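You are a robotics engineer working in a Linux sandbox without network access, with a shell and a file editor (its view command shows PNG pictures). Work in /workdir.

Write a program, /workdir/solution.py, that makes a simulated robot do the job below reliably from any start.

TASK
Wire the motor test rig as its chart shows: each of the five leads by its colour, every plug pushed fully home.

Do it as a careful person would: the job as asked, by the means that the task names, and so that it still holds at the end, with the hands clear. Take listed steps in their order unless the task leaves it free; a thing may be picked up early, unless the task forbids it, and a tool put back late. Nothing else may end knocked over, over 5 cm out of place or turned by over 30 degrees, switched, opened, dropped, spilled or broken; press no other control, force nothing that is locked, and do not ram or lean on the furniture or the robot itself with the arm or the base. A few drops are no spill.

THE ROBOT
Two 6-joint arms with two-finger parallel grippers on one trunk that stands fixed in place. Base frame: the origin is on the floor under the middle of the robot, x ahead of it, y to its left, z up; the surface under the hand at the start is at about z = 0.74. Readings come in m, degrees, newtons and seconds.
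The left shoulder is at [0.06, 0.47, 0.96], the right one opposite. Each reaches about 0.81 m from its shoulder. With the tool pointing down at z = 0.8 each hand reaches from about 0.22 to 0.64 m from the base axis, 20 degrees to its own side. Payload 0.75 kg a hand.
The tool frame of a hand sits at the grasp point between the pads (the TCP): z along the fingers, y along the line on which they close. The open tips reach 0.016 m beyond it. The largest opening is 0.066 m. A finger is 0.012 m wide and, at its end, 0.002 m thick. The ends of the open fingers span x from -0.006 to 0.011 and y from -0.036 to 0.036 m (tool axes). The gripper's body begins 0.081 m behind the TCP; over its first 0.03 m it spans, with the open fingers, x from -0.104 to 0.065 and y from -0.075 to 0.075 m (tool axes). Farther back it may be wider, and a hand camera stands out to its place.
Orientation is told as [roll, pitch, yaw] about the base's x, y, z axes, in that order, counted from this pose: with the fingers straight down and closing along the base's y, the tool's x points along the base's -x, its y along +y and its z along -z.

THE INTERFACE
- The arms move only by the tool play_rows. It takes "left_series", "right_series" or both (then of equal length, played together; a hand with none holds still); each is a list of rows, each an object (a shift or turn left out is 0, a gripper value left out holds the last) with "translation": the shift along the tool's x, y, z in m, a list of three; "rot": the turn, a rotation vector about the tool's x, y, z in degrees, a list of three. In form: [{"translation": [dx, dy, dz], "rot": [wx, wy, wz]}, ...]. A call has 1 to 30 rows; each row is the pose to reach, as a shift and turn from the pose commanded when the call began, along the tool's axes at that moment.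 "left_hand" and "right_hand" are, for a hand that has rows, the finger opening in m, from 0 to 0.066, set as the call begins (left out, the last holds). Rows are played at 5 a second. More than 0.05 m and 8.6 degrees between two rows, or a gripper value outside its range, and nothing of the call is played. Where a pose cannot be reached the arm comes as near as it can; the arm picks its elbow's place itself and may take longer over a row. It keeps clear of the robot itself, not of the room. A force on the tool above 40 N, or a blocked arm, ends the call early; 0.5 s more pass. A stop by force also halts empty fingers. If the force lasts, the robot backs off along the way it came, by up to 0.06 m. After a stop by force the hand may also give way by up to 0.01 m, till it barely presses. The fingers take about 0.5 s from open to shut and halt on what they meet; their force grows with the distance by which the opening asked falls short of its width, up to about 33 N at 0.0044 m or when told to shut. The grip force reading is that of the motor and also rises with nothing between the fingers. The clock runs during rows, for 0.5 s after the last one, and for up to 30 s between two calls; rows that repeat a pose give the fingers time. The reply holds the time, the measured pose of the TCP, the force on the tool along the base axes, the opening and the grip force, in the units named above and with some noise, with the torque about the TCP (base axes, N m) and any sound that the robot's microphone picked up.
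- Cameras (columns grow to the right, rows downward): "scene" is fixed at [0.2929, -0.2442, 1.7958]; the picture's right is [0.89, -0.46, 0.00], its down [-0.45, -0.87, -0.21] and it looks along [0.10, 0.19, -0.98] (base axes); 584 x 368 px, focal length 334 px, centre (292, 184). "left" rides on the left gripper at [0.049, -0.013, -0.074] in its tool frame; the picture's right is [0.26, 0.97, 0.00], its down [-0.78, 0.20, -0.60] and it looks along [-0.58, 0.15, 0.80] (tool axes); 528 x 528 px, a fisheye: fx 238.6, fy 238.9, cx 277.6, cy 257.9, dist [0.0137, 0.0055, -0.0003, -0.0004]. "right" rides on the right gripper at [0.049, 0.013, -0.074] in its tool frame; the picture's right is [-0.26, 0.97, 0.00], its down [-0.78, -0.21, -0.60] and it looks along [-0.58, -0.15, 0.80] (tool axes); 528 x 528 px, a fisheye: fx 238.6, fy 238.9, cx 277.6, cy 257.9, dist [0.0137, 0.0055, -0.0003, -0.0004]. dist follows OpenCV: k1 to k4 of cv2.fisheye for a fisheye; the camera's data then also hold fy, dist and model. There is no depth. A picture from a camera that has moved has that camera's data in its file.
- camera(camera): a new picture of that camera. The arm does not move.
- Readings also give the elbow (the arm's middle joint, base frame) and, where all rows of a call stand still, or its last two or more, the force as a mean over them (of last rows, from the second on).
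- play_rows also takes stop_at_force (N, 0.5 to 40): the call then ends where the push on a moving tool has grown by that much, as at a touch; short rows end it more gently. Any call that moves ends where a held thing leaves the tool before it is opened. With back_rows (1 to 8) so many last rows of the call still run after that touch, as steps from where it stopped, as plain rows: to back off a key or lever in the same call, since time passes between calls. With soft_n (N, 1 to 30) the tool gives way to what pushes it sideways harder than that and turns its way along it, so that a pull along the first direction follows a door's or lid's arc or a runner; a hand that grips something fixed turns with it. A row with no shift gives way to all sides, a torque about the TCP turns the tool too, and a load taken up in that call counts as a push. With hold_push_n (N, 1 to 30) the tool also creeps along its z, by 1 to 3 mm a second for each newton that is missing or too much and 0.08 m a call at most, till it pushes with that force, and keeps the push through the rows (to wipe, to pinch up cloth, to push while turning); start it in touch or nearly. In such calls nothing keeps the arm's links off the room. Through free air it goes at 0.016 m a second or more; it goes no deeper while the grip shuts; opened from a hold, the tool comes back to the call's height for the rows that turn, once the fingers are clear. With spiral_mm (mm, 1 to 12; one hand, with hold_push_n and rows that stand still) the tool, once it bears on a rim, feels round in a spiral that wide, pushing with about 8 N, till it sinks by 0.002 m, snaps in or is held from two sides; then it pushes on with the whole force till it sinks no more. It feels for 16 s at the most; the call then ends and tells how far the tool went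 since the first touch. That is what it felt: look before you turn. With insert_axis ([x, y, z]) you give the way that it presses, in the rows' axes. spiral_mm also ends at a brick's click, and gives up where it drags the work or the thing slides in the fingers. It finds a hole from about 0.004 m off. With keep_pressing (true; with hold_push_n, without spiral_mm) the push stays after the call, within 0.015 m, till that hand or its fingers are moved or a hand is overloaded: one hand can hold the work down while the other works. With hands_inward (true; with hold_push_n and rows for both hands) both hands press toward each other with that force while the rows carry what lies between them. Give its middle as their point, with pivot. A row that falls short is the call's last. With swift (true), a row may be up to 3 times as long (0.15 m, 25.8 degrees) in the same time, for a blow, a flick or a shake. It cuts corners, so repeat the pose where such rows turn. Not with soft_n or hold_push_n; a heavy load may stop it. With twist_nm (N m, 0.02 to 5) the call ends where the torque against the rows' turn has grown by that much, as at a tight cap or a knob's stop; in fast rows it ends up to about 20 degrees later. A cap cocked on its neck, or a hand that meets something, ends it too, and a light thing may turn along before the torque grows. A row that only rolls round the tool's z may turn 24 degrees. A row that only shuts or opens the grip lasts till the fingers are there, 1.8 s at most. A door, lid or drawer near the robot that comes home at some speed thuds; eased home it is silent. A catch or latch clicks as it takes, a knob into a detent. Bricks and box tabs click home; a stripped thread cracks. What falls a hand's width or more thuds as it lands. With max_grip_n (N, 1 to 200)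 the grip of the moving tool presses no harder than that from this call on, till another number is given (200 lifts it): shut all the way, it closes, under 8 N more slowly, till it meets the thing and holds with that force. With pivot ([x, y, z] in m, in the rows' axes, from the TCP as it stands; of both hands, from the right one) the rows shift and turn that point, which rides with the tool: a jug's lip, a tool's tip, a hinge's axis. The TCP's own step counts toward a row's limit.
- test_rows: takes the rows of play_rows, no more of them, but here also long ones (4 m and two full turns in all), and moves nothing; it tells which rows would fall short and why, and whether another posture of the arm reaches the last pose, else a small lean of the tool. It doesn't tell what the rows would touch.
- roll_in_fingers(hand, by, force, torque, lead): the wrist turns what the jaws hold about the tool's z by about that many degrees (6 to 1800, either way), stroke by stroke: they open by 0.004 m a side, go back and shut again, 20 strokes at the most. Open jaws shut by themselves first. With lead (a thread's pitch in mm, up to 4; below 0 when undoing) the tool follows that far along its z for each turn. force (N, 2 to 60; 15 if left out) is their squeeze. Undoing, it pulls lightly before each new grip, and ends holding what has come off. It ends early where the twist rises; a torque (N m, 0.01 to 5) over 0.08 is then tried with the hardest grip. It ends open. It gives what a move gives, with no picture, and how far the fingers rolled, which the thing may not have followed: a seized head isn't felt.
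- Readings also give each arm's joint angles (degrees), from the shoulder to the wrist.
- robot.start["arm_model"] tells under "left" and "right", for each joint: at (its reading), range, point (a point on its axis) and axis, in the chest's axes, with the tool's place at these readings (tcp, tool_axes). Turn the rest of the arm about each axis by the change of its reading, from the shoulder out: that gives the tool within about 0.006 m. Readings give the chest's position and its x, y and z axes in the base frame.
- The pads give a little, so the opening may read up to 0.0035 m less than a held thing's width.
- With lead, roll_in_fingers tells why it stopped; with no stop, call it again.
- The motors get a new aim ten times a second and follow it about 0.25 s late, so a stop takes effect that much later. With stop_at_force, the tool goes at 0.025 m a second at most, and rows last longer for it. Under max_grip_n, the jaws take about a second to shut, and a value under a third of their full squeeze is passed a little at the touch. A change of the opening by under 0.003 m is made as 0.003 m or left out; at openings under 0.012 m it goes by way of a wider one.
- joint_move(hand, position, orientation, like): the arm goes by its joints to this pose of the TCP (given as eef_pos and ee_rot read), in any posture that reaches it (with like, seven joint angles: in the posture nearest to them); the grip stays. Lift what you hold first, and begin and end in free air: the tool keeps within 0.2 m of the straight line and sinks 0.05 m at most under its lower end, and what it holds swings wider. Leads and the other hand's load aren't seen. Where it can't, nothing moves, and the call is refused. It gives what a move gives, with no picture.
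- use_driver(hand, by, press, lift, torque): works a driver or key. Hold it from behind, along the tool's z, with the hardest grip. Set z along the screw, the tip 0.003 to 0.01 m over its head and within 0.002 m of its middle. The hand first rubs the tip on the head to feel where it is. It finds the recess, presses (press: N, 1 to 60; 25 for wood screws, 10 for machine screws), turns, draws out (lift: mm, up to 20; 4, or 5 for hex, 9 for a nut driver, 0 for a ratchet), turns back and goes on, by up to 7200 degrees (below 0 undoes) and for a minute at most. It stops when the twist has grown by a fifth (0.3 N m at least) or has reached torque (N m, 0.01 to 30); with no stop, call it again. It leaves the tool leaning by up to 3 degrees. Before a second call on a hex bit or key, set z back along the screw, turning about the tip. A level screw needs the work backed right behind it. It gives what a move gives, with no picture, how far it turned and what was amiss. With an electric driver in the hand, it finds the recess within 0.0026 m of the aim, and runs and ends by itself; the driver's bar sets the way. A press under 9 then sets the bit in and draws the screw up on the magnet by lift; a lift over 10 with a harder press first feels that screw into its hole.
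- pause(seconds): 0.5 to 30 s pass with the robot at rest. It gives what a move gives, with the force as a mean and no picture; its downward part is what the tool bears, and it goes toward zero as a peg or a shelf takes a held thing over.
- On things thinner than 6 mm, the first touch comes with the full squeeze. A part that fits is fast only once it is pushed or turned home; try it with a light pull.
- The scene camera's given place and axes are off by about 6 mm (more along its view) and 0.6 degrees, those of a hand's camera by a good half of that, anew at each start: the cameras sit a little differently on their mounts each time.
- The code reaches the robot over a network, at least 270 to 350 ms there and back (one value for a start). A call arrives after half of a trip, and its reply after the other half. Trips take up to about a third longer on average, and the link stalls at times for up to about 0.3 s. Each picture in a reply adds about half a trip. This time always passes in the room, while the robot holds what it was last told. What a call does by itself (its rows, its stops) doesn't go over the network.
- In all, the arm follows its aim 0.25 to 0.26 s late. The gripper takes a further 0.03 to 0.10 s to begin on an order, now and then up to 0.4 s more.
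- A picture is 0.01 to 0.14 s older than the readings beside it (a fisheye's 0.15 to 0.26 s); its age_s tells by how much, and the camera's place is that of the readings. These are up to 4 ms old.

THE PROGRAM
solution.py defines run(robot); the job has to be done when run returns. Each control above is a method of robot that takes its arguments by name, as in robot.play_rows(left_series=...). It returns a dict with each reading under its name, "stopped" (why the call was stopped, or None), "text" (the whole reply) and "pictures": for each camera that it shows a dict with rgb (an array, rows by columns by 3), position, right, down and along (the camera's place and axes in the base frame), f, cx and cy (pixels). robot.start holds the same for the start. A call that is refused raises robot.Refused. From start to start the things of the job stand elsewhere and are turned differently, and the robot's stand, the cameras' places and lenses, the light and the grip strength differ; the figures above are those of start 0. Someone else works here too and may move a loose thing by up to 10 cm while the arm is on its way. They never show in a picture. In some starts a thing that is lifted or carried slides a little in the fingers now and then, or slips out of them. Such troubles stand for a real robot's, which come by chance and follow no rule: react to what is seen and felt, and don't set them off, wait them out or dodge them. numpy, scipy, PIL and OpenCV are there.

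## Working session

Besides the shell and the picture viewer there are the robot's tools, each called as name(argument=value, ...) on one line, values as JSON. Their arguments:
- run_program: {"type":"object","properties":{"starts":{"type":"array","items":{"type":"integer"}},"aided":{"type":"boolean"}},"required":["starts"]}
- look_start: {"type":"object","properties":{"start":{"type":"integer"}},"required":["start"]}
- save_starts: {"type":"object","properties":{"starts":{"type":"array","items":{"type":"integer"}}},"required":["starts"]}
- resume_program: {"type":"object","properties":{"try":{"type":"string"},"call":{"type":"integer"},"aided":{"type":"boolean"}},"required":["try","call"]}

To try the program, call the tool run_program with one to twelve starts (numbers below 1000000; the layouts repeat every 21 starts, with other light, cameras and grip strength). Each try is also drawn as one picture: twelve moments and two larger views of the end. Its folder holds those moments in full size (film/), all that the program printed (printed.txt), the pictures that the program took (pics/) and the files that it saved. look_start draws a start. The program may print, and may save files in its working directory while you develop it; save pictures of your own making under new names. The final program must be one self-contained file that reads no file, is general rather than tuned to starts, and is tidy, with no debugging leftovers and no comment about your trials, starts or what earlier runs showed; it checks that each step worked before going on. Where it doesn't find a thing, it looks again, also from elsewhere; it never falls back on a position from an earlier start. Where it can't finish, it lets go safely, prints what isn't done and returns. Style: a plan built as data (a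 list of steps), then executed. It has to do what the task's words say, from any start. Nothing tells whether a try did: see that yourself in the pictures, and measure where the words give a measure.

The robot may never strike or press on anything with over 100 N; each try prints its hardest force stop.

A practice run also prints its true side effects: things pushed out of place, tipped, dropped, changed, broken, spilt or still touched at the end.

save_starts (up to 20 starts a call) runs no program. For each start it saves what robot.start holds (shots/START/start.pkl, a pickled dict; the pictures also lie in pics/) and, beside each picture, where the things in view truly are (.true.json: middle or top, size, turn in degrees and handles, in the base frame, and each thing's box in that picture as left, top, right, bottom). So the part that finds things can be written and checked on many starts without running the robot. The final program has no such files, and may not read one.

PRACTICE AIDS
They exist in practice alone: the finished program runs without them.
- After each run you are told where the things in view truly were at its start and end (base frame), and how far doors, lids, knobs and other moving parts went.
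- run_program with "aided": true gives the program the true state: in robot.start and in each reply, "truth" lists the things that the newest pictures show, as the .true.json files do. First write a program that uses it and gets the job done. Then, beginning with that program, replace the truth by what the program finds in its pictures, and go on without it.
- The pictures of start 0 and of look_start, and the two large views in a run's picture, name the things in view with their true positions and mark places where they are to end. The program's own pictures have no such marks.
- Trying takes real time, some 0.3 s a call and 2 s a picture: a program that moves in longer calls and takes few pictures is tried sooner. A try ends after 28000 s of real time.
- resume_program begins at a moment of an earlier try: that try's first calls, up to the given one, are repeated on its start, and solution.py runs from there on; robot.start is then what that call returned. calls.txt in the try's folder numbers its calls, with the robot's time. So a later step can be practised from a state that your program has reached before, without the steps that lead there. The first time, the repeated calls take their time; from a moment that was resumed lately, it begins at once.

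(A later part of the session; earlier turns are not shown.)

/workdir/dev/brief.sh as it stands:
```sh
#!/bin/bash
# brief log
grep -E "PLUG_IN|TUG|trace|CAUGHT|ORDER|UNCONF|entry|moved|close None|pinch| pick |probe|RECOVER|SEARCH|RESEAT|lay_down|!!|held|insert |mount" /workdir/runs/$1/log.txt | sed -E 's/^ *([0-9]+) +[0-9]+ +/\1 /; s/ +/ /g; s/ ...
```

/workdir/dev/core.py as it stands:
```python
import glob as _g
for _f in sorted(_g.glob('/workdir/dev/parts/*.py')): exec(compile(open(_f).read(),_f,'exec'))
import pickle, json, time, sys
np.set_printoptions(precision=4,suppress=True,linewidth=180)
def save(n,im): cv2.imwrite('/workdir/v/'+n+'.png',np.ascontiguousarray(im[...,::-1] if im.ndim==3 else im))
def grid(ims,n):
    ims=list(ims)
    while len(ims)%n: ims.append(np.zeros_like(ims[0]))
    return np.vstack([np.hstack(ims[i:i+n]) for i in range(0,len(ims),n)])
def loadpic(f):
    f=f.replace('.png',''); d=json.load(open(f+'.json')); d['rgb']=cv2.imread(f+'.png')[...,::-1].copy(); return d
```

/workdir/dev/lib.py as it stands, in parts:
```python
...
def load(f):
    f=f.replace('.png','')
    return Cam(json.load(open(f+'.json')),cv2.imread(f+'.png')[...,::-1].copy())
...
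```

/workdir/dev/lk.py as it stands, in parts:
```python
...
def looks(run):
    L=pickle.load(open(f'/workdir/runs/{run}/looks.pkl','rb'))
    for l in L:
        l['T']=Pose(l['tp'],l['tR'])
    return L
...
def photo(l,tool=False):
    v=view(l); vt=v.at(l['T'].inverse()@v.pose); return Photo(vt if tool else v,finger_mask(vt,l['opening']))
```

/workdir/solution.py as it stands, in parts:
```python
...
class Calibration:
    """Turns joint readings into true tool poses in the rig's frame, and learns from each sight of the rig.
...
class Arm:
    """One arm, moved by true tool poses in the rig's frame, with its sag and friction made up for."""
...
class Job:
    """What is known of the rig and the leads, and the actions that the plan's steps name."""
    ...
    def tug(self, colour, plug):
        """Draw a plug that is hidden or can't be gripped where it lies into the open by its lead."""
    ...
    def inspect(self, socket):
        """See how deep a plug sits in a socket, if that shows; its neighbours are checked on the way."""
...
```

```bash
cd /workdir/dev && python -m pyflakes ../solution.py 2>&1 | head; cat lk.py; cat > t40.py <<'E'
from lk import *
run,a,b=sys.argv[1],int(sys.argv[2]),int(sys.argv[3]); colour=sys.argv[4]; seated=set(map(int,sys.argv[5:]))
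A=looks(run); L=[l for l in A if a<=l['n']<=b]; P=[photo(l) for l in L]; print([l['n'] for l in L])
class R: pass
r=R(); r.start=pickle.load(open(f"/workdir/shots/{run.split('start')[1]}/start.pkl",'rb')); r.start.setdefault('text','')
j=Job(r); j.calibration.values[:4]=L[-1]['rig']-Calibration.RIG_GUESS; j.seated=seated
it=iter(P*5)
Arm.travel=lambda s,p,opening=None: print('travel',s.hand,p.p*1000,opening)
Arm.glide=lambda s,*p,**k: print('glide',[x.p*1000 for x in p])
Arm.grip=lambda s,o: print('grip',o)
Arm.look=lambda s: next(it)
Job.park=lambda s,h: None
t=time.time(); j.tug(colour,None); print(time.time()-t)
print(j.inspect(min(seated)), j.seated, j.half_in, j.confirmed)
E
dev=1; ./brief.sh 012_start15 | cut -c1-150 | tail -22
```

```text
python3.13: No module named pyflakes
from core import *
def looks(run):
    L=pickle.load(open(f'/workdir/runs/{run}/looks.pkl','rb'))
    for l in L:
        l['T']=Pose(l['tp'],l['tR'])
    return L
def view(l):
    p=dict(l['pic']); p['rgb']=cv2.imdecode(l['jpg'],1); return View(p,Pose(l['p'],l['R']))
def crop(v,c,w,h,z,g=0.7):
    M=np.array([[z,0,-z*(c[0]-w/2)+(z-1)/2],[0,z,-z*(c[1]-h/2)+(z-1)/2]],float)
    im=cv2.warpAffine(v.rgb,M,(int(w*z),int(h*z)),flags=cv2.INTER_CUBIC); return (255*(im/190).clip(0,1)**g).astype(np.uint8),M
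def dots(im,M,px,col=(255,255,0)):
    for p in px: cv2.circle(im,tuple((M@np.r_[p,1]).round().astype(int)),1,col,-1)
def heldpic(l,z=3):
    v=view(l); im,M=crop(v,v.project(l['T'].apply([0.008,0,0.012]))+[0,-5],80,110,z)
    if 'held' in l:
        P=l['T']@Pose(*l['held']); dots(im,M,v.project(P.apply(np.vstack([plug_outline(v,P).points[::3],[PIN_TIP,0,0]]))))
    cv2.putText(im,str(l['n']),(5,20),0,0.6,(255,255,0),2); return im
def true_plug(l,origin):
    P=l['T']@Pose(*l['anchor'])
    t=min((t for t in l['truth'] if t['name']==l['colour']+' test plug'),key=lambda t:np.linalg.norm(np.array(t['centre'])-origin-P.p))
    return np.array(t['centre'])-origin,t['yaw']-90,t['tilt']-90
def at(run,n):
    L=looks(run) if run not in _C else _C[run]; _C[run]=L
    return min(L,key=lambda l:abs(l['n']-n))
_C={}
def origin(l): return l['rig'][:3]
def truths(l):
    B=Pose(l['rig'][:3],about_z(l['rig'][3])).inverse()
    return [(t['name'].split()[0],B.apply(t['centre']),t['yaw']-90,t['tilt']-90) for t in l['truth'] or [] if 'plug' in t['name']]
def zoom(l,p,w=130,z=2.4):
    v=view(l); im,M=crop(v,v.project(np.array(p)/1000),w,w,z); cv2.putText(im,str(l['n']),(5,20),0,0.6,(255,255,0),2); return im
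def true_origin(L):
    P=np.array([t['centre'] for l in L for t in l['truth'] or [] if 'plug' in t['name'] and abs(t['centre'][2]-0.788)<0.0006 and abs(t['yaw']-90)<3 and t['name'][:3]!='bla' and t['centre'][0]>L[-1]['rig'][0]-0.03])
    y0=L[-1]['rig'][1]; k=np.abs(P[:,1,None]-y0-SOCKET_Y).argmin(1)
    return np.array([np.median(P[:,0])+0.0142,np.median(P[:,1]-SOCKET_Y[k]),0.74])
def true_plugs(l,o):
    return [(t['name'].split()[0],np.array(t['centre'])-o,t['yaw']-90,t['tilt']-90) for t in l['truth'] or [] if 'plug' in t['name']]
def photo(l,tool=False):
    v=view(l); vt=v.at(l['T'].inverse()@v.pose); return Photo(vt if tool else v,finger_mask(vt,l['opening']))
 | 6 mount [ 5.4 -0. -0.9 -1.6 -1.5 5.8] | 17 mount [ 3. -2.2 0.3 -1.9 1.5 -0.9] | 23 ORDER red purple yellow blue black
23 PLUG_IN red [2, 3] | 24 pick left red [-74.5 180.1 6. ] y-9 t 25 | pinch True [-75.2 178.6 5.9] y-10 p-0.8 r-2 | 32 insert 2 r -0.0 | held p1.4 [-0
52 PLUG_IN red [3] | 52 pick left red [-91.5 92. 6. ] y-11 t 30 | pinch True [-91.9 92.3 6.1] y-11 p-0.5 r-1 | 60 insert 3 r -0.0 | held p-0.4 [0.1 0.
73 PLUG_IN purple [9, 11] | 74 pick right purple [-172.1 -127.1 6. ] y-35 t 30 | pinch True [-170.9 -128.5 5.9] y-35 p-0.3 r-0 | 83 insert 11 r 0.0 | 
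118 RECOVER Setback("the pin doesn't find the hole") | 119 lay_down [-110. -260. 6.] y0 p0.0 r0
124 PLUG_IN purple [9, 11] | 124 pick right purple [-104.4 -259.6 5.8] y2 t 35 | pinch True [-104.3 -259.4 5.7] y2 p-0.5 r2 | 133 insert 11 r 0.0 | he
145 PLUG_IN purple [9] | 145 pick right purple [-120.9 -56.1 5.9] y-34 t 30 | moved | 147 SEARCH purple 1 | 149 pick right purple [-114.6 -62.3 5.8] y
177 PLUG_IN yellow [5, 7] | 177 pick right yellow [ -58.4 -204.9 5.8] y-13 t 20 | pinch True [ -58.4 -204.9 5.8] y-13 p-0.7 r2 | 185 lay_down [ -90. -
254 PLUG_IN yellow [7] | 255 pick right yellow [ -78.4 -290.4 5.9] y-17 t 30 | moved | 257 pick right yellow [ -77.3 -291. 5.7] y-44 t 30 | pinch True
279 PLUG_IN blue [8, 10] | 279 pick right blue [-105.2 -226. 6. ] y19 t 25 sw -12 | moved | 281 pick right blue [ -75.3 -329.8 5.9] y-20 t 30 | pinch 
302 PLUG_IN blue [8] | 302 SEARCH blue 1 | 306 pick right blue [-127.4 -97.2 6. ] y-70 t 25 sw 12 | moved | 308 SEARCH blue 1 | 312 pick right blue [-
355 RECOVER Setback('no loose blue plug is in sight')
355 PLUG_IN blue [8] | 355 SEARCH blue 1 | 360 pick right blue [-127.5 -96.9 6. ] y-68 t 25 sw 12 | moved | 362 SEARCH blue 1 | 366 pick right blue [-
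404 RECOVER Setback("the plug couldn't be picked up")
405 PLUG_IN blue [8] | 405 SEARCH blue 1 | 409 pick right blue [-127.4 -96.9 6. ] y-69 t 25 sw 12 | moved | 411 SEARCH blue 1 | 415 pick right blue [-
453 RECOVER Setback("the plug couldn't be picked up")
454 PLUG_IN blue [8] | 454 SEARCH blue 1 | 458 pick right blue [-127.2 -96.5 6. ] y-69 t 25 sw 12 | moved | 460 SEARCH blue 1 | 464 pick right blue [-
519 RECOVER Setback('no loose blue plug is in sight')
519 PLUG_IN blue [8] | 519 SEARCH blue 1 | 524 pick right blue [-126.9 -96.4 6. ] y-69 t 25 sw 12 | moved | 526 SEARCH blue 1 | 530 pick right blue [-
```

```bash
cd /workdir/dev && python t40.py 012_start15 300 330 blue 10 2 3 5 7 9 11 2>&1 | tail -22
```

```text
[302, 304, 306, 308, 310, 312, 314, 316, 318, 320, 322, 324, 327, 329]
travel left [-110.  -11.  130.] 0.066
travel right [-190.  -91.  130.] 0.066
travel right [-110. -171.  130.] 0.066
travel right [-190. -251.  130.] 0.066
travel right [-110. -331.  130.] 0.066
travel right [-190. -411.  130.] 0.066
travel right [-246.2784 -188.9509   83.6647] 0.018
glide [array([-246.2784, -188.9509,   37.6647]), array([-246.2784, -188.9509,   25.6647])]
grip 0
glide [array([-245.0738, -195.8465,   29.6647]), array([-234.2326, -257.9067,   29.6647])]
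grip 0.018
glide [array([-271.6761, -118.9811,  377.3204])]
travel right [-120.     -257.9067  120.    ] 0.066
5.173985481262207
travel left [-40. 187. 120.] 0.066
travel left [-40. 247. 110.] 0.066
travel left [-70. 217. 100.] 0.066
None {2, 3, 5, 7, 9, 10, 11} set() {9, 2, 7}
```

run_program(starts=[0,1,2,3,4,12,15,16,17,18,19,20], aided=true)

```text
start 0: the program ran to its end; ended at 881 s after 451 calls; force stops 0; side effects: none; picture: runs/013_start0/film.png
truly, at the start (base frame, m): red test lead middle [0.371, 0.125, 0.742]; red test plug middle [0.494, 0.167, 0.746], turned 89.0 degrees; red test plug middle [0.492, 0.079, 0.746], turned 89.0 degrees; yellow test lead middle [0.277, -0.172, 0.743]; yellow test plug middle [0.39, -0.125, 0.746], turned 87.0 degrees; yellow test plug middle [0.406, -0.212, 0.746], turned 92.0 degrees; black test lead middle [0.333, 0.279, 0.742]; black test plug middle [0.461, 0.262, 0.746], turned 63.0 degrees; black test plug middle [0.421, 0.184, 0.746], turned 63.0 degrees; blue test lead middle [0.266, -0.186, 0.744]; blue test plug middle [0.395, -0.177, 0.746], turned 77.0 degrees; blue test plug middle [0.371, -0.261, 0.746], turned 77.0 degrees; purple test lead middle [0.365, -0.097, 0.742]; purple test plug middle [0.482, -0.146, 0.746], turned 86.0 degrees
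truly, at the end (base frame, m): red test lead middle [0.426, 0.111, 0.768]; red test plug middle [0.529, 0.179, 0.788], turned 90.0 degrees; red test plug middle [0.529, 0.112, 0.788], turned 90.0 degrees; yellow test lead middle [0.427, -0.077, 0.769]; yellow test plug middle [0.529, 0.024, 0.788], turned 91.0 degrees; yellow test plug middle [0.529, -0.085, 0.788], turned 91.0 degrees; black test lead middle [0.428, 0.093, 0.766]; black test plug middle [0.529, 0.227, 0.788], turned 90.0 degrees; black test plug middle [0.529, -0.041, 0.788], turned 90.0 degrees; blue test lead middle [0.414, -0.2, 0.764]; blue test plug middle [0.529, -0.129, 0.788], turned 90.0 degrees; blue test plug middle [0.529, -0.239, 0.788], turned 90.0 degrees; purple test lead middle [0.429, -0.2, 0.769]; purple test plug middle [0.529, -0.285, 0.788], turned 89.0 degrees; purple test plug middle [0.529, -0.173, 0.788], turned 90.0 degrees
wire purple: the plug didn't snap home
All ten plugs are home.

start 1: the program ran to its end; ended at 994 s after 489 calls; force stops 0; side effects: none; picture: runs/013_start1/film.png
truly, at the start (base frame, m): red test lead middle [0.3, 0.11, 0.744]; red test plug middle [0.432, 0.098, 0.746], turned 66.0 degrees; red test plug middle [0.384, 0.012, 0.746], turned 65.0 degrees; yellow test lead middle [0.304, -0.088, 0.742]; yellow test plug middle [0.432, -0.063, 0.746], turned 81.0 degrees; yellow test plug middle [0.418, -0.15, 0.746], turned 81.0 degrees; black test lead middle [0.366, 0.146, 0.743]; black test plug middle [0.451, 0.244, 0.746], turned 119.0 degrees; black test plug middle [0.494, 0.167, 0.746], turned 119.0 degrees; blue test lead middle [0.286, -0.263, 0.742]; blue test plug middle [0.409, -0.22, 0.746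], turned 90.0 degrees; blue test plug middle [0.408, -0.308, 0.746], turned 90.0 degrees; purple test lead middle [0.33, 0.015, 0.742]; purple test plug middle [0.452, 0.059, 0.746], turned 90.0 degrees; purple test plug middle [0.452, -0.029, 0.746], turned 90.0 degrees
truly, at the end (base frame, m): red test lead middle [0.412, 0.185, 0.761]; red test plug middle [0.529, 0.229, 0.788], turned 90.0 degrees; red test plug middle [0.529, 0.162, 0.788], turned 90.0 degrees; yellow test lead middle [0.411, 0.015, 0.763]; yellow test plug middle [0.529, 0.074, 0.788], turned 90.0 degrees; yellow test plug middle [0.529, -0.035, 0.788], turned 90.0 degrees; black test lead middle [0.427, 0.143, 0.769]; black test plug middle [0.528, 0.277, 0.788], turned 90.0 degrees; black test plug middle [0.529, 0.009, 0.788], turned 90.0 degrees; blue test lead middle [0.411, -0.138, 0.764]; blue test plug middle [0.529, -0.079, 0.788], turned 90.0 degrees; blue test plug middle [0.529, -0.189, 0.788], turned 90.0 degrees; purple test lead middle [0.411, -0.183, 0.764]; purple test plug middle [0.529, -0.123, 0.788], turned 90.0 degrees; purple test plug middle [0.529, -0.235, 0.788], turned 90.0 degrees
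wire red: the plug didn't snap home
All ten plugs are home.

start 2: the program ran to its end; ended at 1038 s after 560 calls; force stops 0; side effects: none; picture: runs/013_start2/film.png
truly, at the start (base frame, m): red test lead middle [0.373, 0.167, 0.742]; red test plug middle [0.496, 0.208, 0.746], turned 89.0 degrees; red test plug middle [0.494, 0.12, 0.746], turned 89.0 degrees; yellow test lead middle [0.294, -0.106, 0.742]; yellow test plug middle [0.424, -0.101, 0.746], turned 73.0 degrees; yellow test plug middle [0.398, -0.185, 0.746], turned 73.0 degrees; black test lead middle [0.342, 0.315, 0.742]; black test plug middle [0.444, 0.395, 0.746], turned 108.0 degrees; black test plug middle [0.471, 0.312, 0.746], turned 108.0 degrees; blue test lead middle [0.298, -0.241, 0.742]; blue test plug middle [0.427, -0.256, 0.746], turned 63.0 degrees; blue test plug middle [0.388, -0.335, 0.746], turned 63.0 degrees; purple test lead middle [0.285, 0.018, 0.742]; purple test plug middle [0.41, 0.051, 0.746], turned 85.0 degrees; purple test plug middle [0.402, -0.037, 0.746], turned 85.0 degrees
truly, at the end (base frame, m): red test lead middle [0.41, 0.193, 0.764]; red test plug middle [0.529, 0.229, 0.788], turned 90.0 degrees; red test plug middle [0.529, 0.162, 0.788], turned 90.0 degrees; yellow test lead middle [0.411, 0.011, 0.763]; yellow test plug middle [0.529, 0.074, 0.788], turned 90.0 degrees; yellow test plug middle [0.528, -0.035, 0.788], turned 90.0 degrees; black test lead middle [0.428, 0.142, 0.765]; black test plug middle [0.529, 0.277, 0.788], turned 90.0 degrees; black test plug middle [0.529, 0.009, 0.788], turned 90.0 degrees; blue test lead middle [0.41, -0.134, 0.764]; blue test plug middle [0.528, -0.079, 0.788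], turned 91.0 degrees; blue test plug middle [0.529, -0.189, 0.788], turned 90.0 degrees; purple test lead middle [0.41, -0.182, 0.765]; purple test plug middle [0.529, -0.123, 0.788], turned 90.0 degrees; purple test plug middle [0.529, -0.235, 0.788], turned 90.0 degrees
wire black: the pin doesn't find the hole
CAPPED

start 3: the program ran to its end; ended at 1186 s after 560 calls; force stops 0; side effects: none; picture: runs/013_start3/film.png
truly, at the start (base frame, m): red test lead middle [0.307, 0.1, 0.743]; red test plug middle [0.378, 0.206, 0.746], turned 125.0 degrees; red test plug middle [0.432, 0.136, 0.747], turned 124.0 degrees; yellow test lead middle [0.339, -0.145, 0.742]; yellow test plug middle [0.456, -0.089, 0.746], turned 96.0 degrees; yellow test plug middle [0.464, -0.176, 0.746], turned 95.0 degrees; black test lead middle [0.278, 0.306, 0.742]; black test plug middle [0.398, 0.354, 0.746], turned 92.0 degrees; black test plug middle [0.401, 0.266, 0.746], turned 92.0 degrees; blue test lead middle [0.354, -0.208, 0.745]; blue test plug middle [0.474, -0.25, 0.746], turned 53.0 degrees; blue test plug middle [0.424, -0.32, 0.746], turned 50.0 degrees; purple test lead middle [0.32, 0.076, 0.745]; purple test plug middle [0.449, 0.083, 0.746], turned 77.0 degrees; purple test plug middle [0.426, 0.0, 0.746], turned 71.0 degrees
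truly, at the end (base frame, m): red test lead middle [0.434, 0.137, 0.768]; red test plug middle [0.529, 0.162, 0.788], turned 90.0 degrees; yellow test lead middle [0.412, 0.012, 0.762]; yellow test plug middle [0.529, 0.074, 0.788], turned 90.0 degrees; yellow test plug middle [0.529, -0.035, 0.788], turned 90.0 degrees; black test lead middle [0.278, 0.309, 0.742]; black test plug middle [0.398, 0.354, 0.746], turned 92.0 degrees; black test plug middle [0.401, 0.27, 0.746], turned 83.0 degrees; blue test lead middle [0.411, -0.131, 0.763]; blue test plug middle [0.529, -0.079, 0.788], turned 90.0 degrees; blue test plug middle [0.529, -0.189, 0.788], turned 90.0 degrees; purple test lead middle [0.434, -0.064, 0.771]; purple test plug middle [0.529, -0.235, 0.788], turned 89.0 degrees; purple test plug middle [0.304, 0.075, 0.749], turned -97.0 degrees
wire purple: the plug didn't snap home
wire purple: the lead can't be got hold of
wire purple: the lead can't be got hold of
wire purple: the lead can't be got hold of
CAPPED

start 4: the program ran to its end; ended at 884 s after 465 calls; force stops 2, the hardest at 40 N; side effects: none; picture: runs/013_start4/film.png
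truly, at the start (base frame, m): red test lead middle [0.35, 0.182, 0.742]; red test plug middle [0.478, 0.202, 0.746], turned 79.0 degrees; red test plug middle [0.461, 0.116, 0.746], turned 79.0 degrees; yellow test lead middle [0.287, -0.166, 0.743]; yellow test plug middle [0.399, -0.098, 0.746], turned 104.0 degrees; yellow test plug middle [0.414, -0.184, 0.746], turned 101.0 degrees; black test lead middle [0.355, 0.367, 0.742]; black test plug middle [0.483, 0.389, 0.746], turned 80.0 degrees; black test plug middle [0.468, 0.303, 0.746], turned 80.0 degrees; blue test lead middle [0.333, -0.249, 0.743]; blue test plug middle [0.46, -0.231, 0.746], turned 77.0 degrees; blue test plug middle [0.444, -0.319, 0.746], turned 78.0 degrees; purple test lead middle [0.364, 0.015, 0.742]; purple test plug middle [0.478, 0.078, 0.746], turned 99.0 degrees; purple test plug middle [0.492, -0.009, 0.746], turned 99.0 degrees
truly, at the end (base frame, m): red test lead middle [0.41, 0.198, 0.763]; red test plug middle [0.529, 0.229, 0.788], turned 90.0 degrees; red test plug middle [0.529, 0.162, 0.788], turned 90.0 degrees; yellow test lead middle [0.424, -0.009, 0.759]; yellow test plug middle [0.529, 0.074, 0.788], turned 90.0 degrees; yellow test plug middle [0.529, -0.035, 0.788], turned 91.0 degrees; black test lead middle [0.426, 0.144, 0.77]; black test plug middle [0.529, 0.277, 0.788], turned 90.0 degrees; black test plug middle [0.529, 0.009, 0.788], turned 89.0 degrees; blue test lead middle [0.411, -0.129, 0.762]; blue test plug middle [0.529, -0.079, 0.788], turned 90.0 degrees; blue test plug middle [0.529, -0.189, 0.788], turned 90.0 degrees; purple test lead middle [0.411, -0.18, 0.765]; purple test plug middle [0.529, -0.123, 0.788], turned 90.0 degrees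; purple test plug middle [0.529, -0.235, 0.788], turned 90.0 degrees
wire yellow: the plug didn't snap home
wire blue: the plug didn't snap home
the push into MOTOR B ended early: stopped in row 4 (right hand): the force on the tool passed its limit at 40 N (the readings are from after the stop); the commanded pose is now the measured one
wire purple: the plug didn't snap home
the push into MOTOR B ended early: stopped in row 4 (right hand): the force on the tool passed its limit at 40 N (the readings are from after the stop); the commanded pose is now the measured one
wire purple: the plug didn't snap home
wire black: the plug didn't snap home
All ten plugs are home.

start 12: the program ran to its end; ended at 990 s after 508 calls; force stops 0; side effects: none; picture: runs/013_start12/film.png
truly, at the start (base frame, m): red test lead middle [0.273, 0.032, 0.744]; red test plug middle [0.395, 0.049, 0.746], turned 77.0 degrees; red test plug middle [0.388, -0.041, 0.746], turned 70.0 degrees; yellow test lead middle [0.267, -0.08, 0.742]; yellow test plug middle [0.39, -0.12, 0.746], turned 52.0 degrees; yellow test plug middle [0.336, -0.19, 0.746], turned 52.0 degrees; black test lead middle [0.305, 0.238, 0.742]; black test plug middle [0.43, 0.271, 0.746], turned 85.0 degrees; black test plug middle [0.423, 0.184, 0.746], turned 85.0 degrees; blue test lead middle [0.294, -0.368, 0.742]; blue test plug middle [0.364, -0.259, 0.746], turned 127.0 degrees; blue test plug middle [0.418, -0.329, 0.746], turned 127.0 degrees; purple test lead middle [0.306, 0.042, 0.742]; purple test plug middle [0.422, 0.099, 0.746], turned 91.0 degrees; purple test plug middle [0.431, 0.006, 0.746], turned 95.0 degrees
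truly, at the end (base frame, m): red test lead middle [0.373, 0.116, 0.779]; red test plug middle [0.479, 0.179, 0.788], turned -90.0 degrees; red test plug middle [0.479, 0.112, 0.788], turned 90.0 degrees; yellow test lead middle [0.382, -0.071, 0.77]; yellow test plug middle [0.479, 0.024, 0.788], turned 90.0 degrees; yellow test plug middle [0.479, -0.085, 0.788], turned 90.0 degrees; black test lead middle [0.378, 0.095, 0.765]; black test plug middle [0.479, 0.227, 0.788], turned 90.0 degrees; black test plug middle [0.479, -0.041, 0.788], turned 90.0 degrees; blue test lead middle [0.362, -0.179, 0.762]; blue test plug middle [0.479, -0.129, 0.788], turned 90.0 degrees; blue test plug middle [0.479, -0.239, 0.788], turned 90.0 degrees; purple test lead middle [0.376, -0.185, 0.77]; purple test plug middle [0.479, -0.173, 0.788], turned 89.0 degrees; purple test plug middle [0.479, -0.285, 0.788], turned 90.0 degrees
wire yellow: the plug didn't snap home
wire red: the plug didn't snap home
wire red: the plug didn't snap home
All ten plugs are home.

start 15: the program ran to its end; ended at 1236 s after 560 calls; force stops 0; side effects: none; picture: runs/013_start15/film.png
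truly, at the start (base frame, m): red test lead middle [0.339, 0.179, 0.742]; red test plug middle [0.467, 0.2, 0.746], turned 79.0 degrees; red test plug middle [0.451, 0.113, 0.746], turned 79.0 degrees; yellow test lead middle [0.356, -0.195, 0.742]; yellow test plug middle [0.484, -0.183, 0.746], turned 77.0 degrees; yellow test plug middle [0.464, -0.269, 0.746], turned 76.0 degrees; black test lead middle [0.274, 0.315, 0.742]; black test plug middle [0.4, 0.345, 0.746], turned 84.0 degrees; black test plug middle [0.39, 0.258, 0.746], turned 84.0 degrees; blue test lead middle [0.335, -0.294, 0.743]; blue test plug middle [0.437, -0.204, 0.746], turned 110.0 degrees; blue test plug middle [0.465, -0.312, 0.746], turned 103.0 degrees; purple test lead middle [0.295, -0.003, 0.742]; purple test plug middle [0.421, -0.036, 0.746], turned 55.0 degrees; purple test plug middle [0.371, -0.108, 0.746], turned 55.0 degrees
truly, at the end (base frame, m): red test lead middle [0.41, 0.203, 0.764]; red test plug middle [0.529, 0.229, 0.788], turned 90.0 degrees; red test plug middle [0.529, 0.162, 0.788], turned 90.0 degrees; yellow test lead middle [0.41, 0.018, 0.765]; yellow test plug middle [0.529, 0.074, 0.788], turned 91.0 degrees; yellow test plug middle [0.529, -0.035, 0.788], turned 89.0 degrees; black test lead middle [0.274, 0.315, 0.742]; black test plug middle [0.4, 0.345, 0.746], turned 84.0 degrees; black test plug middle [0.39, 0.258, 0.746], turned 84.0 degrees; blue test lead middle [0.41, -0.133, 0.764]; blue test plug middle [0.529, -0.079, 0.788], turned 90.0 degrees; blue test plug middle [0.529, -0.189, 0.788], turned 90.0 degrees; purple test lead middle [0.18, 0.11, 0.731]; purple test plug middle [0.298, 0.083, 0.746], turned 57.0 degrees; purple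 test plug middle [0.261, 0.003, 0.746], turned 46.0 degrees
wire yellow: the plug didn't snap home
wire purple: the plug couldn't be picked up
wire purple: the lead can't be got hold of
wire purple: the lead can't be got hold of
CAPPED

start 16: the program ran to its end; ended at 689 s after 470 calls; force stops 0; side effects: none; picture: runs/013_start16/film.png
truly, at the start (base frame, m): red test lead middle [0.299, 0.243, 0.743]; red test plug middle [0.424, 0.274, 0.746], turned 85.0 degrees; red test plug middle [0.417, 0.188, 0.746], turned 85.0 degrees; yellow test lead middle [0.291, -0.037, 0.743]; yellow test plug middle [0.424, -0.015, 0.746], turned 84.0 degrees; yellow test plug middle [0.4, -0.093, 0.746], turned 83.0 degrees; black test lead middle [0.301, 0.321, 0.743]; black test plug middle [0.389, 0.417, 0.746], turned 118.0 degrees; black test plug middle [0.43, 0.338, 0.746], turned 116.0 degrees; blue test lead middle [0.334, -0.145, 0.742]; blue test plug middle [0.463, -0.161, 0.746], turned 64.0 degrees; blue test plug middle [0.424, -0.239, 0.746], turned 63.0 degrees; purple test lead middle [0.351, 0.052, 0.742]; purple test plug middle [0.467, 0.112, 0.746], turned 97.0 degrees; purple test plug middle [0.478, 0.025, 0.746], turned 97.0 degrees
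truly, at the end (base frame, m): red test lead middle [0.41, 0.26, 0.766]; red test plug middle [0.528, 0.279, 0.788], turned 90.0 degrees; red test plug middle [0.529, 0.212, 0.788], turned 90.0 degrees; yellow test lead middle [0.428, 0.02, 0.764]; yellow test plug middle [0.529, 0.015, 0.788], turned 90.0 degrees; black test lead middle [0.31, 0.323, 0.743]; black test plug middle [0.389, 0.417, 0.746], turned 118.0 degrees; black test plug middle [0.442, 0.351, 0.746], turned 113.0 degrees; blue test lead middle [0.412, -0.081, 0.76]; blue test plug middle [0.529, -0.029, 0.788], turned 90.0 degrees; blue test plug middle [0.529, -0.139, 0.788], turned 90.0 degrees; purple test lead middle [0.414, -0.066, 0.765]; purple test plug middle [0.439, -0.086, 0.751], turned 23.0 degrees; purple test plug middle [0.529, -0.185, 0.788], turned 89.0 degrees
thing moved
inspect 1: refused: row 1 steps farther than a row can; nothing moved
inspect 1: refused: row 1 steps farther than a row can; nothing moved
inspect 2: refused: row 1 steps farther than a row can; nothing moved
inspect 2: refused: row 1 steps farther than a row can; nothing moved
inspect 2: refused: row 1 steps farther than a row can; nothing moved
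inspect 3: refused: row 1 steps farther than a row can; nothing moved
inspect 3: refused: row 1 steps farther than a row can; nothing moved
inspect 3: refused: row 1 steps farther than a row can; nothing moved
inspect 5: refused: row 1 steps farther than a row can; nothing moved
inspect 5: refused: row 1 steps farther than a row can; nothing moved
inspect 5: refused: row 1 steps farther than a row can; nothing moved
inspect 6: refused: row 1 steps farther than a row can; nothing moved
inspect 6: refused: row 1 steps farther than a row can; nothing moved
inspect 6: refused: row 1 steps farther than a row can; nothing moved
inspect 7: refused: row 1 steps farther than a row can; nothing moved
inspect 7: refused: row 1 steps farther than a row can; nothing moved
inspect 7: refused: row 1 steps farther than a row can; nothing moved
inspect 8: refused: row 1 steps farther than a row can; nothing moved
inspect 8: refused: row 1 steps farther than a row can; nothing moved
inspect 8: refused: row 1 steps farther than a row can; nothing moved
inspect 9: refused: row 1 steps farther than a row can; nothing moved
inspect 9: refused: row 1 steps farther than a row can; nothing moved
inspect 9: refused: row 1 steps farther than a row can; nothing moved
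inspect 10: refused: row 1 steps farther than a row can; nothing moved
inspect 10: refused: row 1 steps farther than a row can; nothing moved
inspect 10: refused: row 1 steps farther than a row can; nothing moved
inspect 11: refused: row 1 steps farther than a row can; nothing moved
inspect 11: refused: row 1 steps farther than a row can; nothing moved
inspect 11: refused: row 1 steps farther than a row can; nothing moved
park right: refused: row 1 steps farther than a row can; nothing moved
park right: refused: row 1 steps farther than a row can; nothing moved
park right: refused: row 1 steps farther than a row can; nothing moved
Not done: black in SUPPLY MINUS, red in SUPPLY PLUS, red in AMMETER 10 A, yellow in AMMETER COM, black in CONTROLLER GND, yellow in CONTROLLER POWER, blue in CONTROLLER OUT A, purple in CONTROLLER OUT B, blue in MOTOR A, purple in MOTOR B

start 17: the program ran to its end; ended at 833 s after 425 calls; force stops 0; side effects: none; picture: runs/013_start17/film.png
truly, at the start (base frame, m): red test lead middle [0.369, 0.295, 0.743]; red test plug middle [0.493, 0.26, 0.746], turned 56.0 degrees; red test plug middle [0.442, 0.188, 0.746], turned 55.0 degrees; yellow test lead middle [0.306, -0.019, 0.743]; yellow test plug middle [0.436, -0.023, 0.746], turned 72.0 degrees; yellow test plug middle [0.406, -0.101, 0.746], turned 69.0 degrees; black test lead middle [0.341, 0.401, 0.743]; black test plug middle [0.475, 0.408, 0.746], turned 76.0 degrees; black test plug middle [0.445, 0.352, 0.747], turned 92.0 degrees; blue test lead middle [0.327, -0.268, 0.742]; blue test plug middle [0.451, -0.231, 0.746], turned 87.0 degrees; blue test plug middle [0.447, -0.318, 0.746], turned 87.0 degrees; purple test lead middle [0.287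, 0.074, 0.743]; purple test plug middle [0.412, 0.124, 0.746], turned 100.0 degrees; purple test plug middle [0.405, 0.038, 0.746], turned 94.0 degrees
truly, at the end (base frame, m): red test lead middle [0.41, 0.245, 0.764]; red test plug middle [0.529, 0.279, 0.788], turned 90.0 degrees; red test plug middle [0.529, 0.212, 0.788], turned 90.0 degrees; yellow test lead middle [0.41, 0.065, 0.766]; yellow test plug middle [0.528, 0.124, 0.788], turned 90.0 degrees; yellow test plug middle [0.529, 0.015, 0.788], turned 90.0 degrees; black test lead middle [0.427, 0.191, 0.772]; black test plug middle [0.529, 0.327, 0.788], turned 90.0 degrees; black test plug middle [0.529, 0.059, 0.788], turned 90.0 degrees; blue test lead middle [0.41, -0.087, 0.764]; blue test plug middle [0.529, -0.029, 0.788], turned 90.0 degrees; blue test plug middle [0.529, -0.139, 0.788], turned 90.0 degrees; purple test lead middle [0.41, -0.133, 0.765]; purple test plug middle [0.528, -0.073, 0.788], turned 91.0 degrees; purple test plug middle [0.529, -0.185, 0.788], turned 90.0 degrees
All ten plugs are home.

start 18: the program ran to its end; ended at 577 s after 333 calls; force stops 0; side effects: none; picture: runs/013_start18/film.png
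truly, at the start (base frame, m): red test lead middle [0.274, 0.197, 0.742]; red test plug middle [0.4, 0.167, 0.746], turned 57.0 degrees; red test plug middle [0.352, 0.094, 0.746], turned 57.0 degrees; yellow test lead middle [0.291, -0.141, 0.744]; yellow test plug middle [0.385, -0.047, 0.746], turned 110.0 degrees; yellow test plug middle [0.427, -0.156, 0.746], turned 100.0 degrees; black test lead middle [0.265, 0.334, 0.742]; black test plug middle [0.395, 0.337, 0.746], turned 71.0 degrees; black test plug middle [0.366, 0.254, 0.746], turned 71.0 degrees; blue test lead middle [0.265, -0.278, 0.742]; blue test plug middle [0.368, -0.199, 0.746], turned 108.0 degrees; blue test plug middle [0.395, -0.283, 0.746], turned 108.0 degrees; purple test lead middle [0.36, -0.037, 0.742]; purple test plug middle [0.468, -0.08, 0.746], turned 104.0 degrees
truly, at the end (base frame, m): red test lead middle [0.411, 0.187, 0.763]; red test plug middle [0.529, 0.229, 0.788], turned 90.0 degrees; red test plug middle [0.529, 0.162, 0.788], turned 90.0 degrees; yellow test lead middle [0.422, -0.019, 0.768]; yellow test plug middle [0.529, 0.074, 0.788], turned 90.0 degrees; yellow test plug middle [0.529, -0.035, 0.788], turned 90.0 degrees; black test lead middle [0.426, 0.143, 0.771]; black test plug middle [0.529, 0.277, 0.788], turned 90.0 degrees; black test plug middle [0.529, 0.009, 0.788], turned 89.0 degrees; blue test lead middle [0.413, -0.135, 0.761]; blue test plug middle [0.529, -0.079, 0.788], turned 90.0 degrees; blue test plug middle [0.529, -0.189, 0.788], turned 90.0 degrees; purple test lead middle [0.415, -0.154, 0.766]; purple test plug middle [0.529, -0.123, 0.788], turned 90.0 degrees
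All ten plugs are home.

start 19: the program ran to its end; ended at 654 s after 356 calls; force stops 0; side effects: none; picture: runs/013_start19/film.png
truly, at the start (base frame, m): red test lead middle [0.367, 0.098, 0.742]; red test plug middle [0.446, 0.201, 0.746], turned 123.0 degrees; red test plug middle [0.493, 0.127, 0.746], turned 123.0 degrees; yellow test lead middle [0.314, -0.116, 0.742]; yellow test plug middle [0.443, -0.104, 0.746], turned 75.0 degrees; yellow test plug middle [0.421, -0.189, 0.746], turned 75.0 degrees; black test lead middle [0.356, 0.324, 0.742]; black test plug middle [0.482, 0.35, 0.746], turned 82.0 degrees; black test plug middle [0.47, 0.263, 0.746], turned 82.0 degrees; blue test lead middle [0.33, -0.255, 0.742]; blue test plug middle [0.459, -0.27, 0.746], turned 63.0 degrees; blue test plug middle [0.419, -0.349, 0.746], turned 63.0 degrees; purple test lead middle [0.302, -0.009, 0.744]; purple test plug middle [0.419, 0.031, 0.746], turned 89.0 degrees; purple test plug middle [0.428, -0.045, 0.746], turned 92.0 degrees
truly, at the end (base frame, m): red test lead middle [0.41, 0.193, 0.764]; red test plug middle [0.529, 0.229, 0.788], turned 90.0 degrees; red test plug middle [0.529, 0.162, 0.788], turned 90.0 degrees; yellow test lead middle [0.411, 0.016, 0.763]; yellow test plug middle [0.529, 0.074, 0.788], turned 90.0 degrees; yellow test plug middle [0.529, -0.035, 0.788], turned 90.0 degrees; black test lead middle [0.428, 0.142, 0.765]; black test plug middle [0.529, 0.277, 0.788], turned 90.0 degrees; black test plug middle [0.529, 0.009, 0.788], turned 90.0 degrees; blue test lead middle [0.411, -0.131, 0.764]; blue test plug middle [0.529, -0.079, 0.788], turned 90.0 degrees; blue test plug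 middle [0.529, -0.189, 0.788], turned 90.0 degrees; purple test lead middle [0.41, -0.183, 0.764]; purple test plug middle [0.529, -0.123, 0.788], turned 90.0 degrees; purple test plug middle [0.529, -0.235, 0.788], turned 90.0 degrees
All ten plugs are home.

start 20: the program ran to its end; ended at 1153 s after 560 calls; force stops 0; side effects: none; picture: runs/013_start20/film.png
truly, at the start (base frame, m): red test lead middle [0.352, 0.075, 0.742]; red test plug middle [0.478, 0.105, 0.746], turned 83.0 degrees; red test plug middle [0.467, 0.017, 0.746], turned 83.0 degrees; yellow test lead middle [0.343, -0.093, 0.744]; yellow test plug middle [0.484, -0.08, 0.746], turned 80.0 degrees; yellow test plug middle [0.436, -0.165, 0.746], turned 81.0 degrees; black test lead middle [0.294, 0.183, 0.742]; black test plug middle [0.394, 0.265, 0.746], turned 110.0 degrees; black test plug middle [0.424, 0.182, 0.746], turned 110.0 degrees; blue test lead middle [0.261, -0.367, 0.742]; blue test plug middle [0.373, -0.303, 0.746], turned 100.0 degrees; blue test plug middle [0.389, -0.389, 0.746], turned 100.0 degrees; purple test lead middle [0.33, -0.081, 0.742]; purple test plug middle [0.453, -0.039, 0.746], turned 89.0 degrees; purple test plug middle [0.452, -0.127, 0.746], turned 88.0 degrees
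truly, at the end (base frame, m): red test lead middle [0.41, 0.102, 0.764]; red test plug middle [0.529, 0.129, 0.788], turned 90.0 degrees; red test plug middle [0.529, 0.062, 0.788], turned 90.0 degrees; yellow test lead middle [0.415, -0.108, 0.765]; yellow test plug middle [0.529, -0.026, 0.788], turned 90.0 degrees; yellow test plug middle [0.527, -0.135, 0.788], turned 90.0 degrees; black test lead middle [0.354, 0.153, 0.754]; black test plug middle [0.529, 0.177, 0.788], turned 90.0 degrees; black test plug middle [0.333, -0.004, 0.746], turned 24.0 degrees; blue test lead middle [0.411, -0.232, 0.763]; blue test plug middle [0.529, -0.179, 0.788], turned 90.0 degrees; blue test plug middle [0.529, -0.289, 0.788], turned 90.0 degrees; purple test lead middle [0.421, -0.241, 0.769]; purple test plug middle [0.529, -0.223, 0.788], turned 90.0 degrees; purple test plug middle [0.528, -0.335, 0.788], turned 90.0 degrees
wire black: the plug couldn't be picked up
CAPPED
```

```bash
cd /workdir/dev && for s in 0 1 2 3 4 12 15 16 17 18 19 20; do echo "$s: caught $(grep -c CAUGHT ../runs/013_start$s/log.txt) tug $(grep -c 'TUG' ../runs/013_start$s/log.txt) lay $(grep -c lay_down ../runs/013_start$s/log.txt) pinchF $(grep -c 'pinch False' ../runs/013_start$s/log.txt) probeF $(grep -c 'probe False' ../runs/013_start$s/log.txt) moved $(grep -c ' moved$' ../runs/013_start$s/log.txt) $(tail -1 ../runs/013_start$s/log.txt)"; done; python - <<'E'
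import glob,cv2,numpy as np
fs=sorted(glob.glob('/workdir/runs/013_start*/caught*.png')); print(len(fs))
ims=[]
for f in fs[:24]:
    im=cv2.imread(f); im=(255*(im/200).clip(0,1)**0.7).astype(np.uint8)[::-1,::-1][130:400,130:400].copy()
    cv2.putText(im,f.split('start')[1].replace('/caught',' ')[:-4],(5,20),0,0.6,(0,255,255),2); ims.append(im)
while len(ims)%6: ims.append(ims[0]*0)
cv2.imwrite('/workdir/v/a.png',np.vstack([np.hstack(ims[i:i+6]) for i in range(0,len(ims),6)]))
E
```

```text
0: caught 1 tug 5 lay 1 pinchF 0 probeF 0 moved 3 451   880 real 1838 cpu 82
1: caught 2 tug 6 lay 2 pinchF 0 probeF 0 moved 2 489   993 real 2012 cpu 96
2: caught 2 tug 6 lay 3 pinchF 0 probeF 15 moved 3 560  1037 real 2274 cpu 85
3: caught 2 tug 5 lay 4 pinchF 14 probeF 3 moved 4 560  1185 real 2309 cpu 111
4: caught 0 tug 1 lay 1 pinchF 4 probeF 3 moved 4 465   884 real 1821 cpu 64
12: caught 3 tug 3 lay 3 pinchF 0 probeF 7 moved 5 508   990 real 2153 cpu 90
15: caught 3 tug 7 lay 4 pinchF 16 probeF 1 moved 2 560  1236 real 2215 cpu 123
16: caught 1 tug 17 lay 2 pinchF 0 probeF 15 moved 3 342   688 real 1363 cpu 60
17: caught 2 tug 2 lay 2 pinchF 0 probeF 4 moved 3 425   833 real 1747 cpu 62
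18: caught 0 tug 0 lay 0 pinchF 0 probeF 4 moved 4 333   577 real 1156 cpu 34
19: caught 1 tug 1 lay 1 pinchF 0 probeF 3 moved 4 356   654 real 1321 cpu 42
20: caught 3 tug 4 lay 7 pinchF 7 probeF 5 moved 2 560  1153 real 2326 cpu 90
20
```

View /workdir/v/a.png

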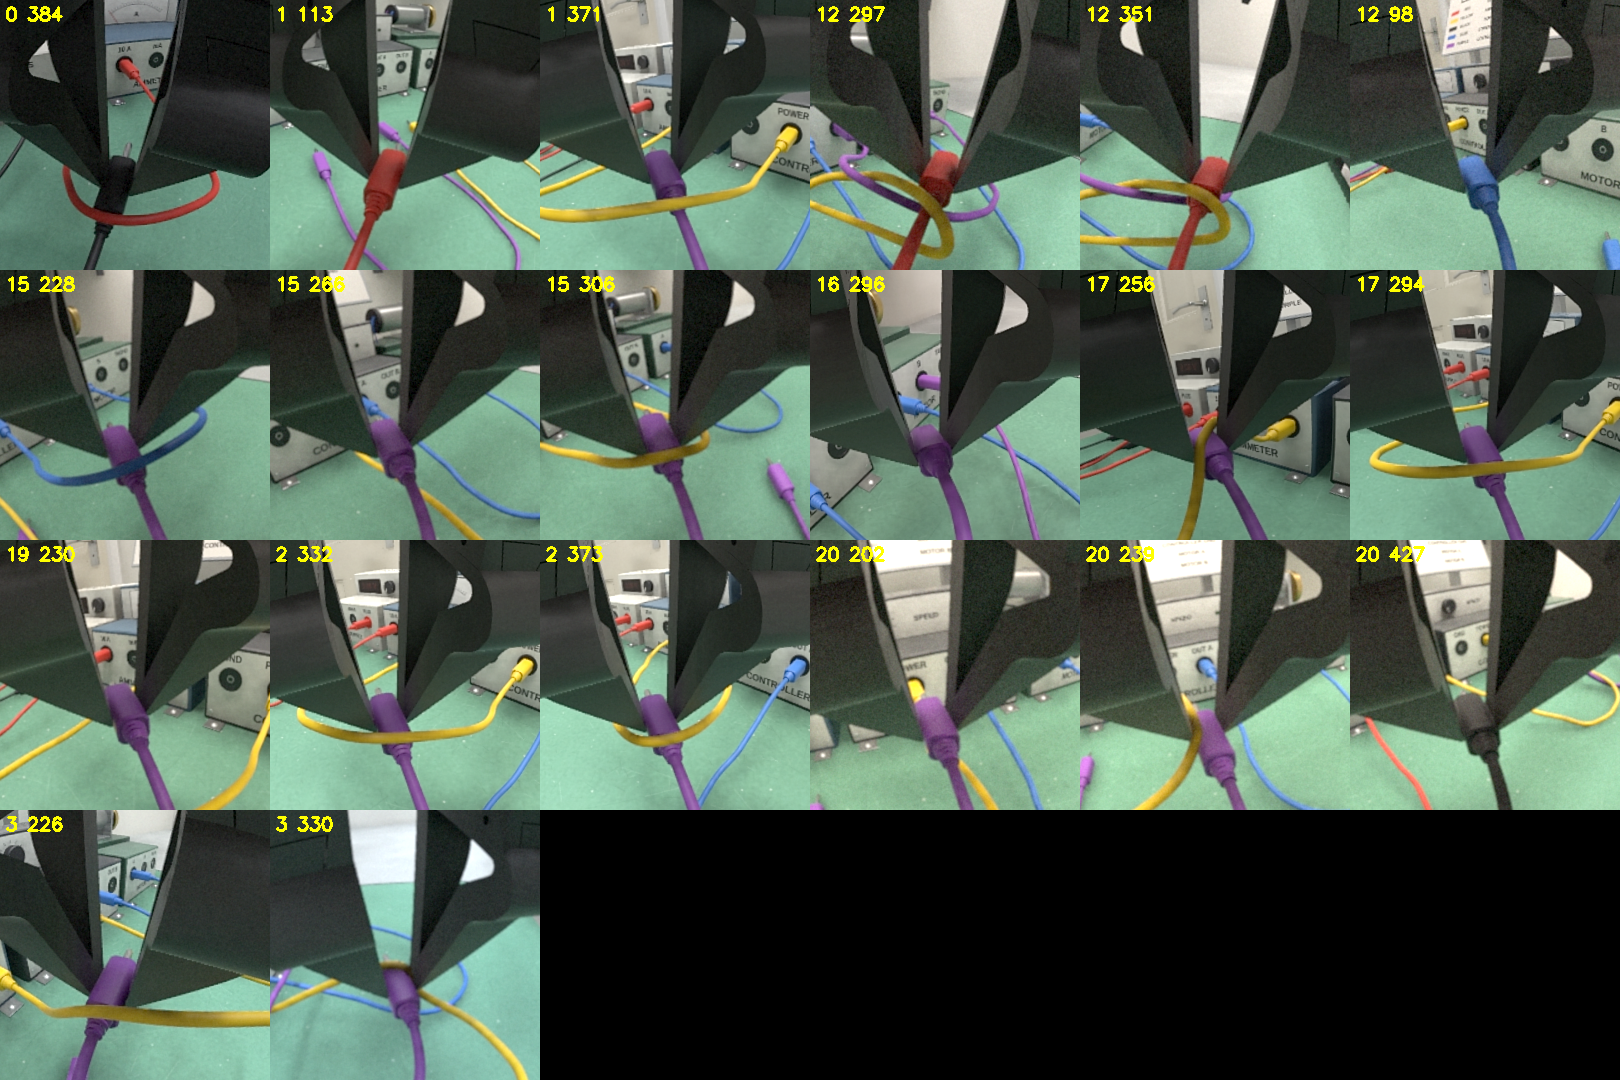

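```bash
cd /workdir/dev && ./brief.sh 013_start3 | tail -n +9 | sed 's/ | /\n   /g' | grep -vE "held|entry" | cut -c1-100 | awk '{printf "%s |",$0} END{print ""}' | sed 's/   //g' | cut -c1-5000
```

```text
299 RECOVER Setback("the plug didn't snap home") |299 RESEAT purple 11 |305 PLUG_IN purple [9] |306 pick left purple [-146.5 63.5 6.1] y-68 t 20 |moved |308 SEARCH purple 1 |311 pick right purple [-150.1 -78.1 6. ] y-80 t 20 sw 12 |pinch False [-148.7 -78.4 6. ] y-81 p-0.6 r0 [-5. 26. 1.5] |pinch False [-148.7 -78.4 6. ] y-81 p-0.6 r0 [-5. 26. 5.] |319 pick right purple [-149.6 -78.3 5.9] y-81 t 20 sw 12 |pinch True [-148.6 -76.1 5.9] y-83 p-0.6 r-0 |330 CAUGHT |330 lay_down [-156.6 -53.5 5.9] y-83 p-0.6 r-0 |335 TUG purple [-151.3 -57.5 5.9] y-85 p-0.3 r0 |349 trace 6 from [-153.8 -34.8 3.4] sure 0.9214743589743588 |358 SEARCH purple 1 |381 pick left purple [-230. 51.3 6. ] y-174 t 20 |pinch False [-231.8 47.2 11.9] y-179 p-9.3 r-16 |pinch False [-231.8 47.2 11.9] y-179 p-9.3 r-16 [-2. 26. 5.] |394 pick left purple [-227.9 48.3 16.7] y-180 t 20 |pinch False [-231.2 48.8 13. ] y-180 p-8.5 r-18 [ 1. 26. 1.5] |pinch False [-231.2 48.8 13. ] y-180 p-8.5 r-18 [ 1. 26. 5.] |408 TUG purple [-229. 49.4 17.6] y-179 p-12.2 r-8 |422 trace 6 from [-338.1 -92.9 245.4] sure 0.4487179487179488 |422 RECOVER Setback("the lead can't be got hold of") |422 PLUG_IN purple [9] |422 SEARCH purple 1 |445 pick left purple [-230.2 52.2 6. ] y-176 t 20 |pinch False [-232.6 47.9 11.7] y-179 p-8.7 r-19 [-8. 26. 1.5] |pinch False [-232.6 47.9 11.7] y-179 p-8.7 r-19 [-8. 26. 5.] |459 pick left purple [-231.8 48.4 13.7] y-178 t 20 |pinch False [-232.5 47.4 11. ] y-179 p-5.5 r-26 |pinch False [-232.5 47.4 11. ] y-179 p-5.5 r-26 [-2. 26. 5.] |472 TUG purple [-231.9 47.6 12.8] y-179 p-11.5 r-15 |486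 trace 6 from [-339.4 -94.6 244.2] sure 0.45512820512820523 |486 RECOVER Setback("the lead can't be got hold of") |486 PLUG_IN purple [9] |486 SEARCH purple 1 |509 pick left purple [-230.6 53.4 6. ] y-177 t 20 |pinch False [-231.6 50.1 13.1] y180 p-7.7 r-15 [ 1. 26. 1.5] |pinch False [-231.6 50.1 13.1] y180 p-7.7 r-15 [ 1. 26. 5.] |522 pick left purple [-228.7 50.9 16.8] y-180 t 20 |pinch False [-228.8 52. 14.9] y178 p-5.3 r-7 [-5. 26. 1.5] |pinch False [-228.8 52. 14.9] y178 p-5.3 r-7 [-5. 26. 5.] |536 TUG purple [-225.4 52.6 21.6] y178 p-4.6 r-3 |550 trace 6 from [-337.4 -90. 246. ] sure 0.45512820512820523 |550 RECOVER Setback("the lead can't be got hold of") |550 PLUG_IN purple [9] |550 SEARCH purple 1 |
```

```bash
cd /workdir/dev && ./brief.sh 013_start16 | tail -n +8 | head -4 | sed 's/ | /\n   /g' | grep -vE "entry" | cut -c1-100 | awk '{printf "%s |",$0} END{print ""}' | sed 's/   //g' | cut -c1-3000; grep -n -B12 -m1 'refused' ../runs/013_start16/log.txt | cut -c1-220
```

```text
210 PLUG_IN purple [9, 11] |210 pick right purple [-74. -56. 27.4] y9 t 35 |pinch True [-64.3 -48. 5.8] y7 p-0.5 r1 |221 insert 11 r 0.0 |held p1.8 [-0.6 -0.3 2.5] 0.65 0.0108 |probe True 0.44000000000000006 |!! SNAP |235 PLUG_IN purple [9] |235 pick right purple [-76. 39.5 5.8] y9 t 45 sw 24 |pinch True [-73.1 40.4 5.6] y17 p-0.2 r-2 |245 insert 9 r 0.0 |held p2.6 [ 0.7 -0. 3.4] 0.64 0.0108 |probe False 0.44000000000000006 |probe False 0.44000000000000006 |probe False 1.54 |probe False -0.66 |held p4.9 [-0.9 -0.1 1.9] 0.58 0.0108 |probe False 0.44000000000000006 |probe False 2.4400000000000004 |probe False -1.56 |probe False 0.44000000000000006 |276 RECOVER Setback("the pin doesn't find the hole") |277 lay_down [-110. -140. 6.] y0 p0.0 r0 |282 PLUG_IN purple [9] |282 pick right purple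 [-110. -140. 6.] y0 t 30 |moved |284 pick right purple [ -69.3 -156.8 6.1] y-75 t 20 sw 12 |moved |286 pick right purple [ -74.6 -159.9 5.9] y-50 t 30 sw 12 |pinch True [ -74.3 -157.7 8.1] y-56 p-6.7 r-12 |296 CAUGHT |296 lay_down [ -91.4 -140.8 8.1] y-56 p-6.7 r-12 |301 TUG purple [ -91.4 -140.8 8.1] y-56 p-6.7 r-12 |
468-299   544   grip 0.024 0.024 [ -96.2 -149.    63.8]
469-300   546   glide [ -88.5 -139.5   80.7] err [-7.5 -9.3 46.8] [ 1.5 -0.9  0.7] dq -0.31 -2.45 0.88 -0.06 2.30 -1.28 F [ 0.9  1.3 -0.1]
470-301   546     sight right True [-0.3 -0.5  1.5] [ 0.1 -0.1 -0.3]
471-301   546       true purple [-101.  -155.    10.6] [0.439, -0.086, 0.751] -67.0 70
472-301   546  picked False
473-301   546 TUG purple [ -91.4 -140.8    8.1] y-56 p-6.7 r-12
474-302   548   travel right [-209.3 -419.3  219.6] err [111.4 268.3 -89.1] [-16.1  -6.  -53. ] dq 24.98 84.78 -112.39 -14.64 53.74 69.61 F [ 0.  -1.1 -1.6]
475-303   553   travel left [-110.   -60.8  130. ] err [12.8 13.7  5.8] [-0.1 -0.7  2.3] dq -1.79 -0.90 2.38 -0.59 -0.15 0.47 F [-6.7 15.2  5.5]
476-304   553     sight left True [ 0.3  0.2 -0.1] [-0.   0.1  0. ]
477-304   553       true yellow [-11.2 -53.8  47.5] [0.529, 0.015, 0.788] 0.0 90
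478-304   553     saw purple [-103. -150.   17.] -78 0.46;
479-305   556   travel left [-211.1  280.7  219.5] err [ 114.4 -327.3  -83.8] [-12.1  -0.9   2.1] dq 22.93 56.80 -62.06 4.62 -1.42 24.23 F [0.7 4.6 6.4]
480:305   556 RECOVER Halted('refused: row 1 steps farther than a row can; nothing moved')
```

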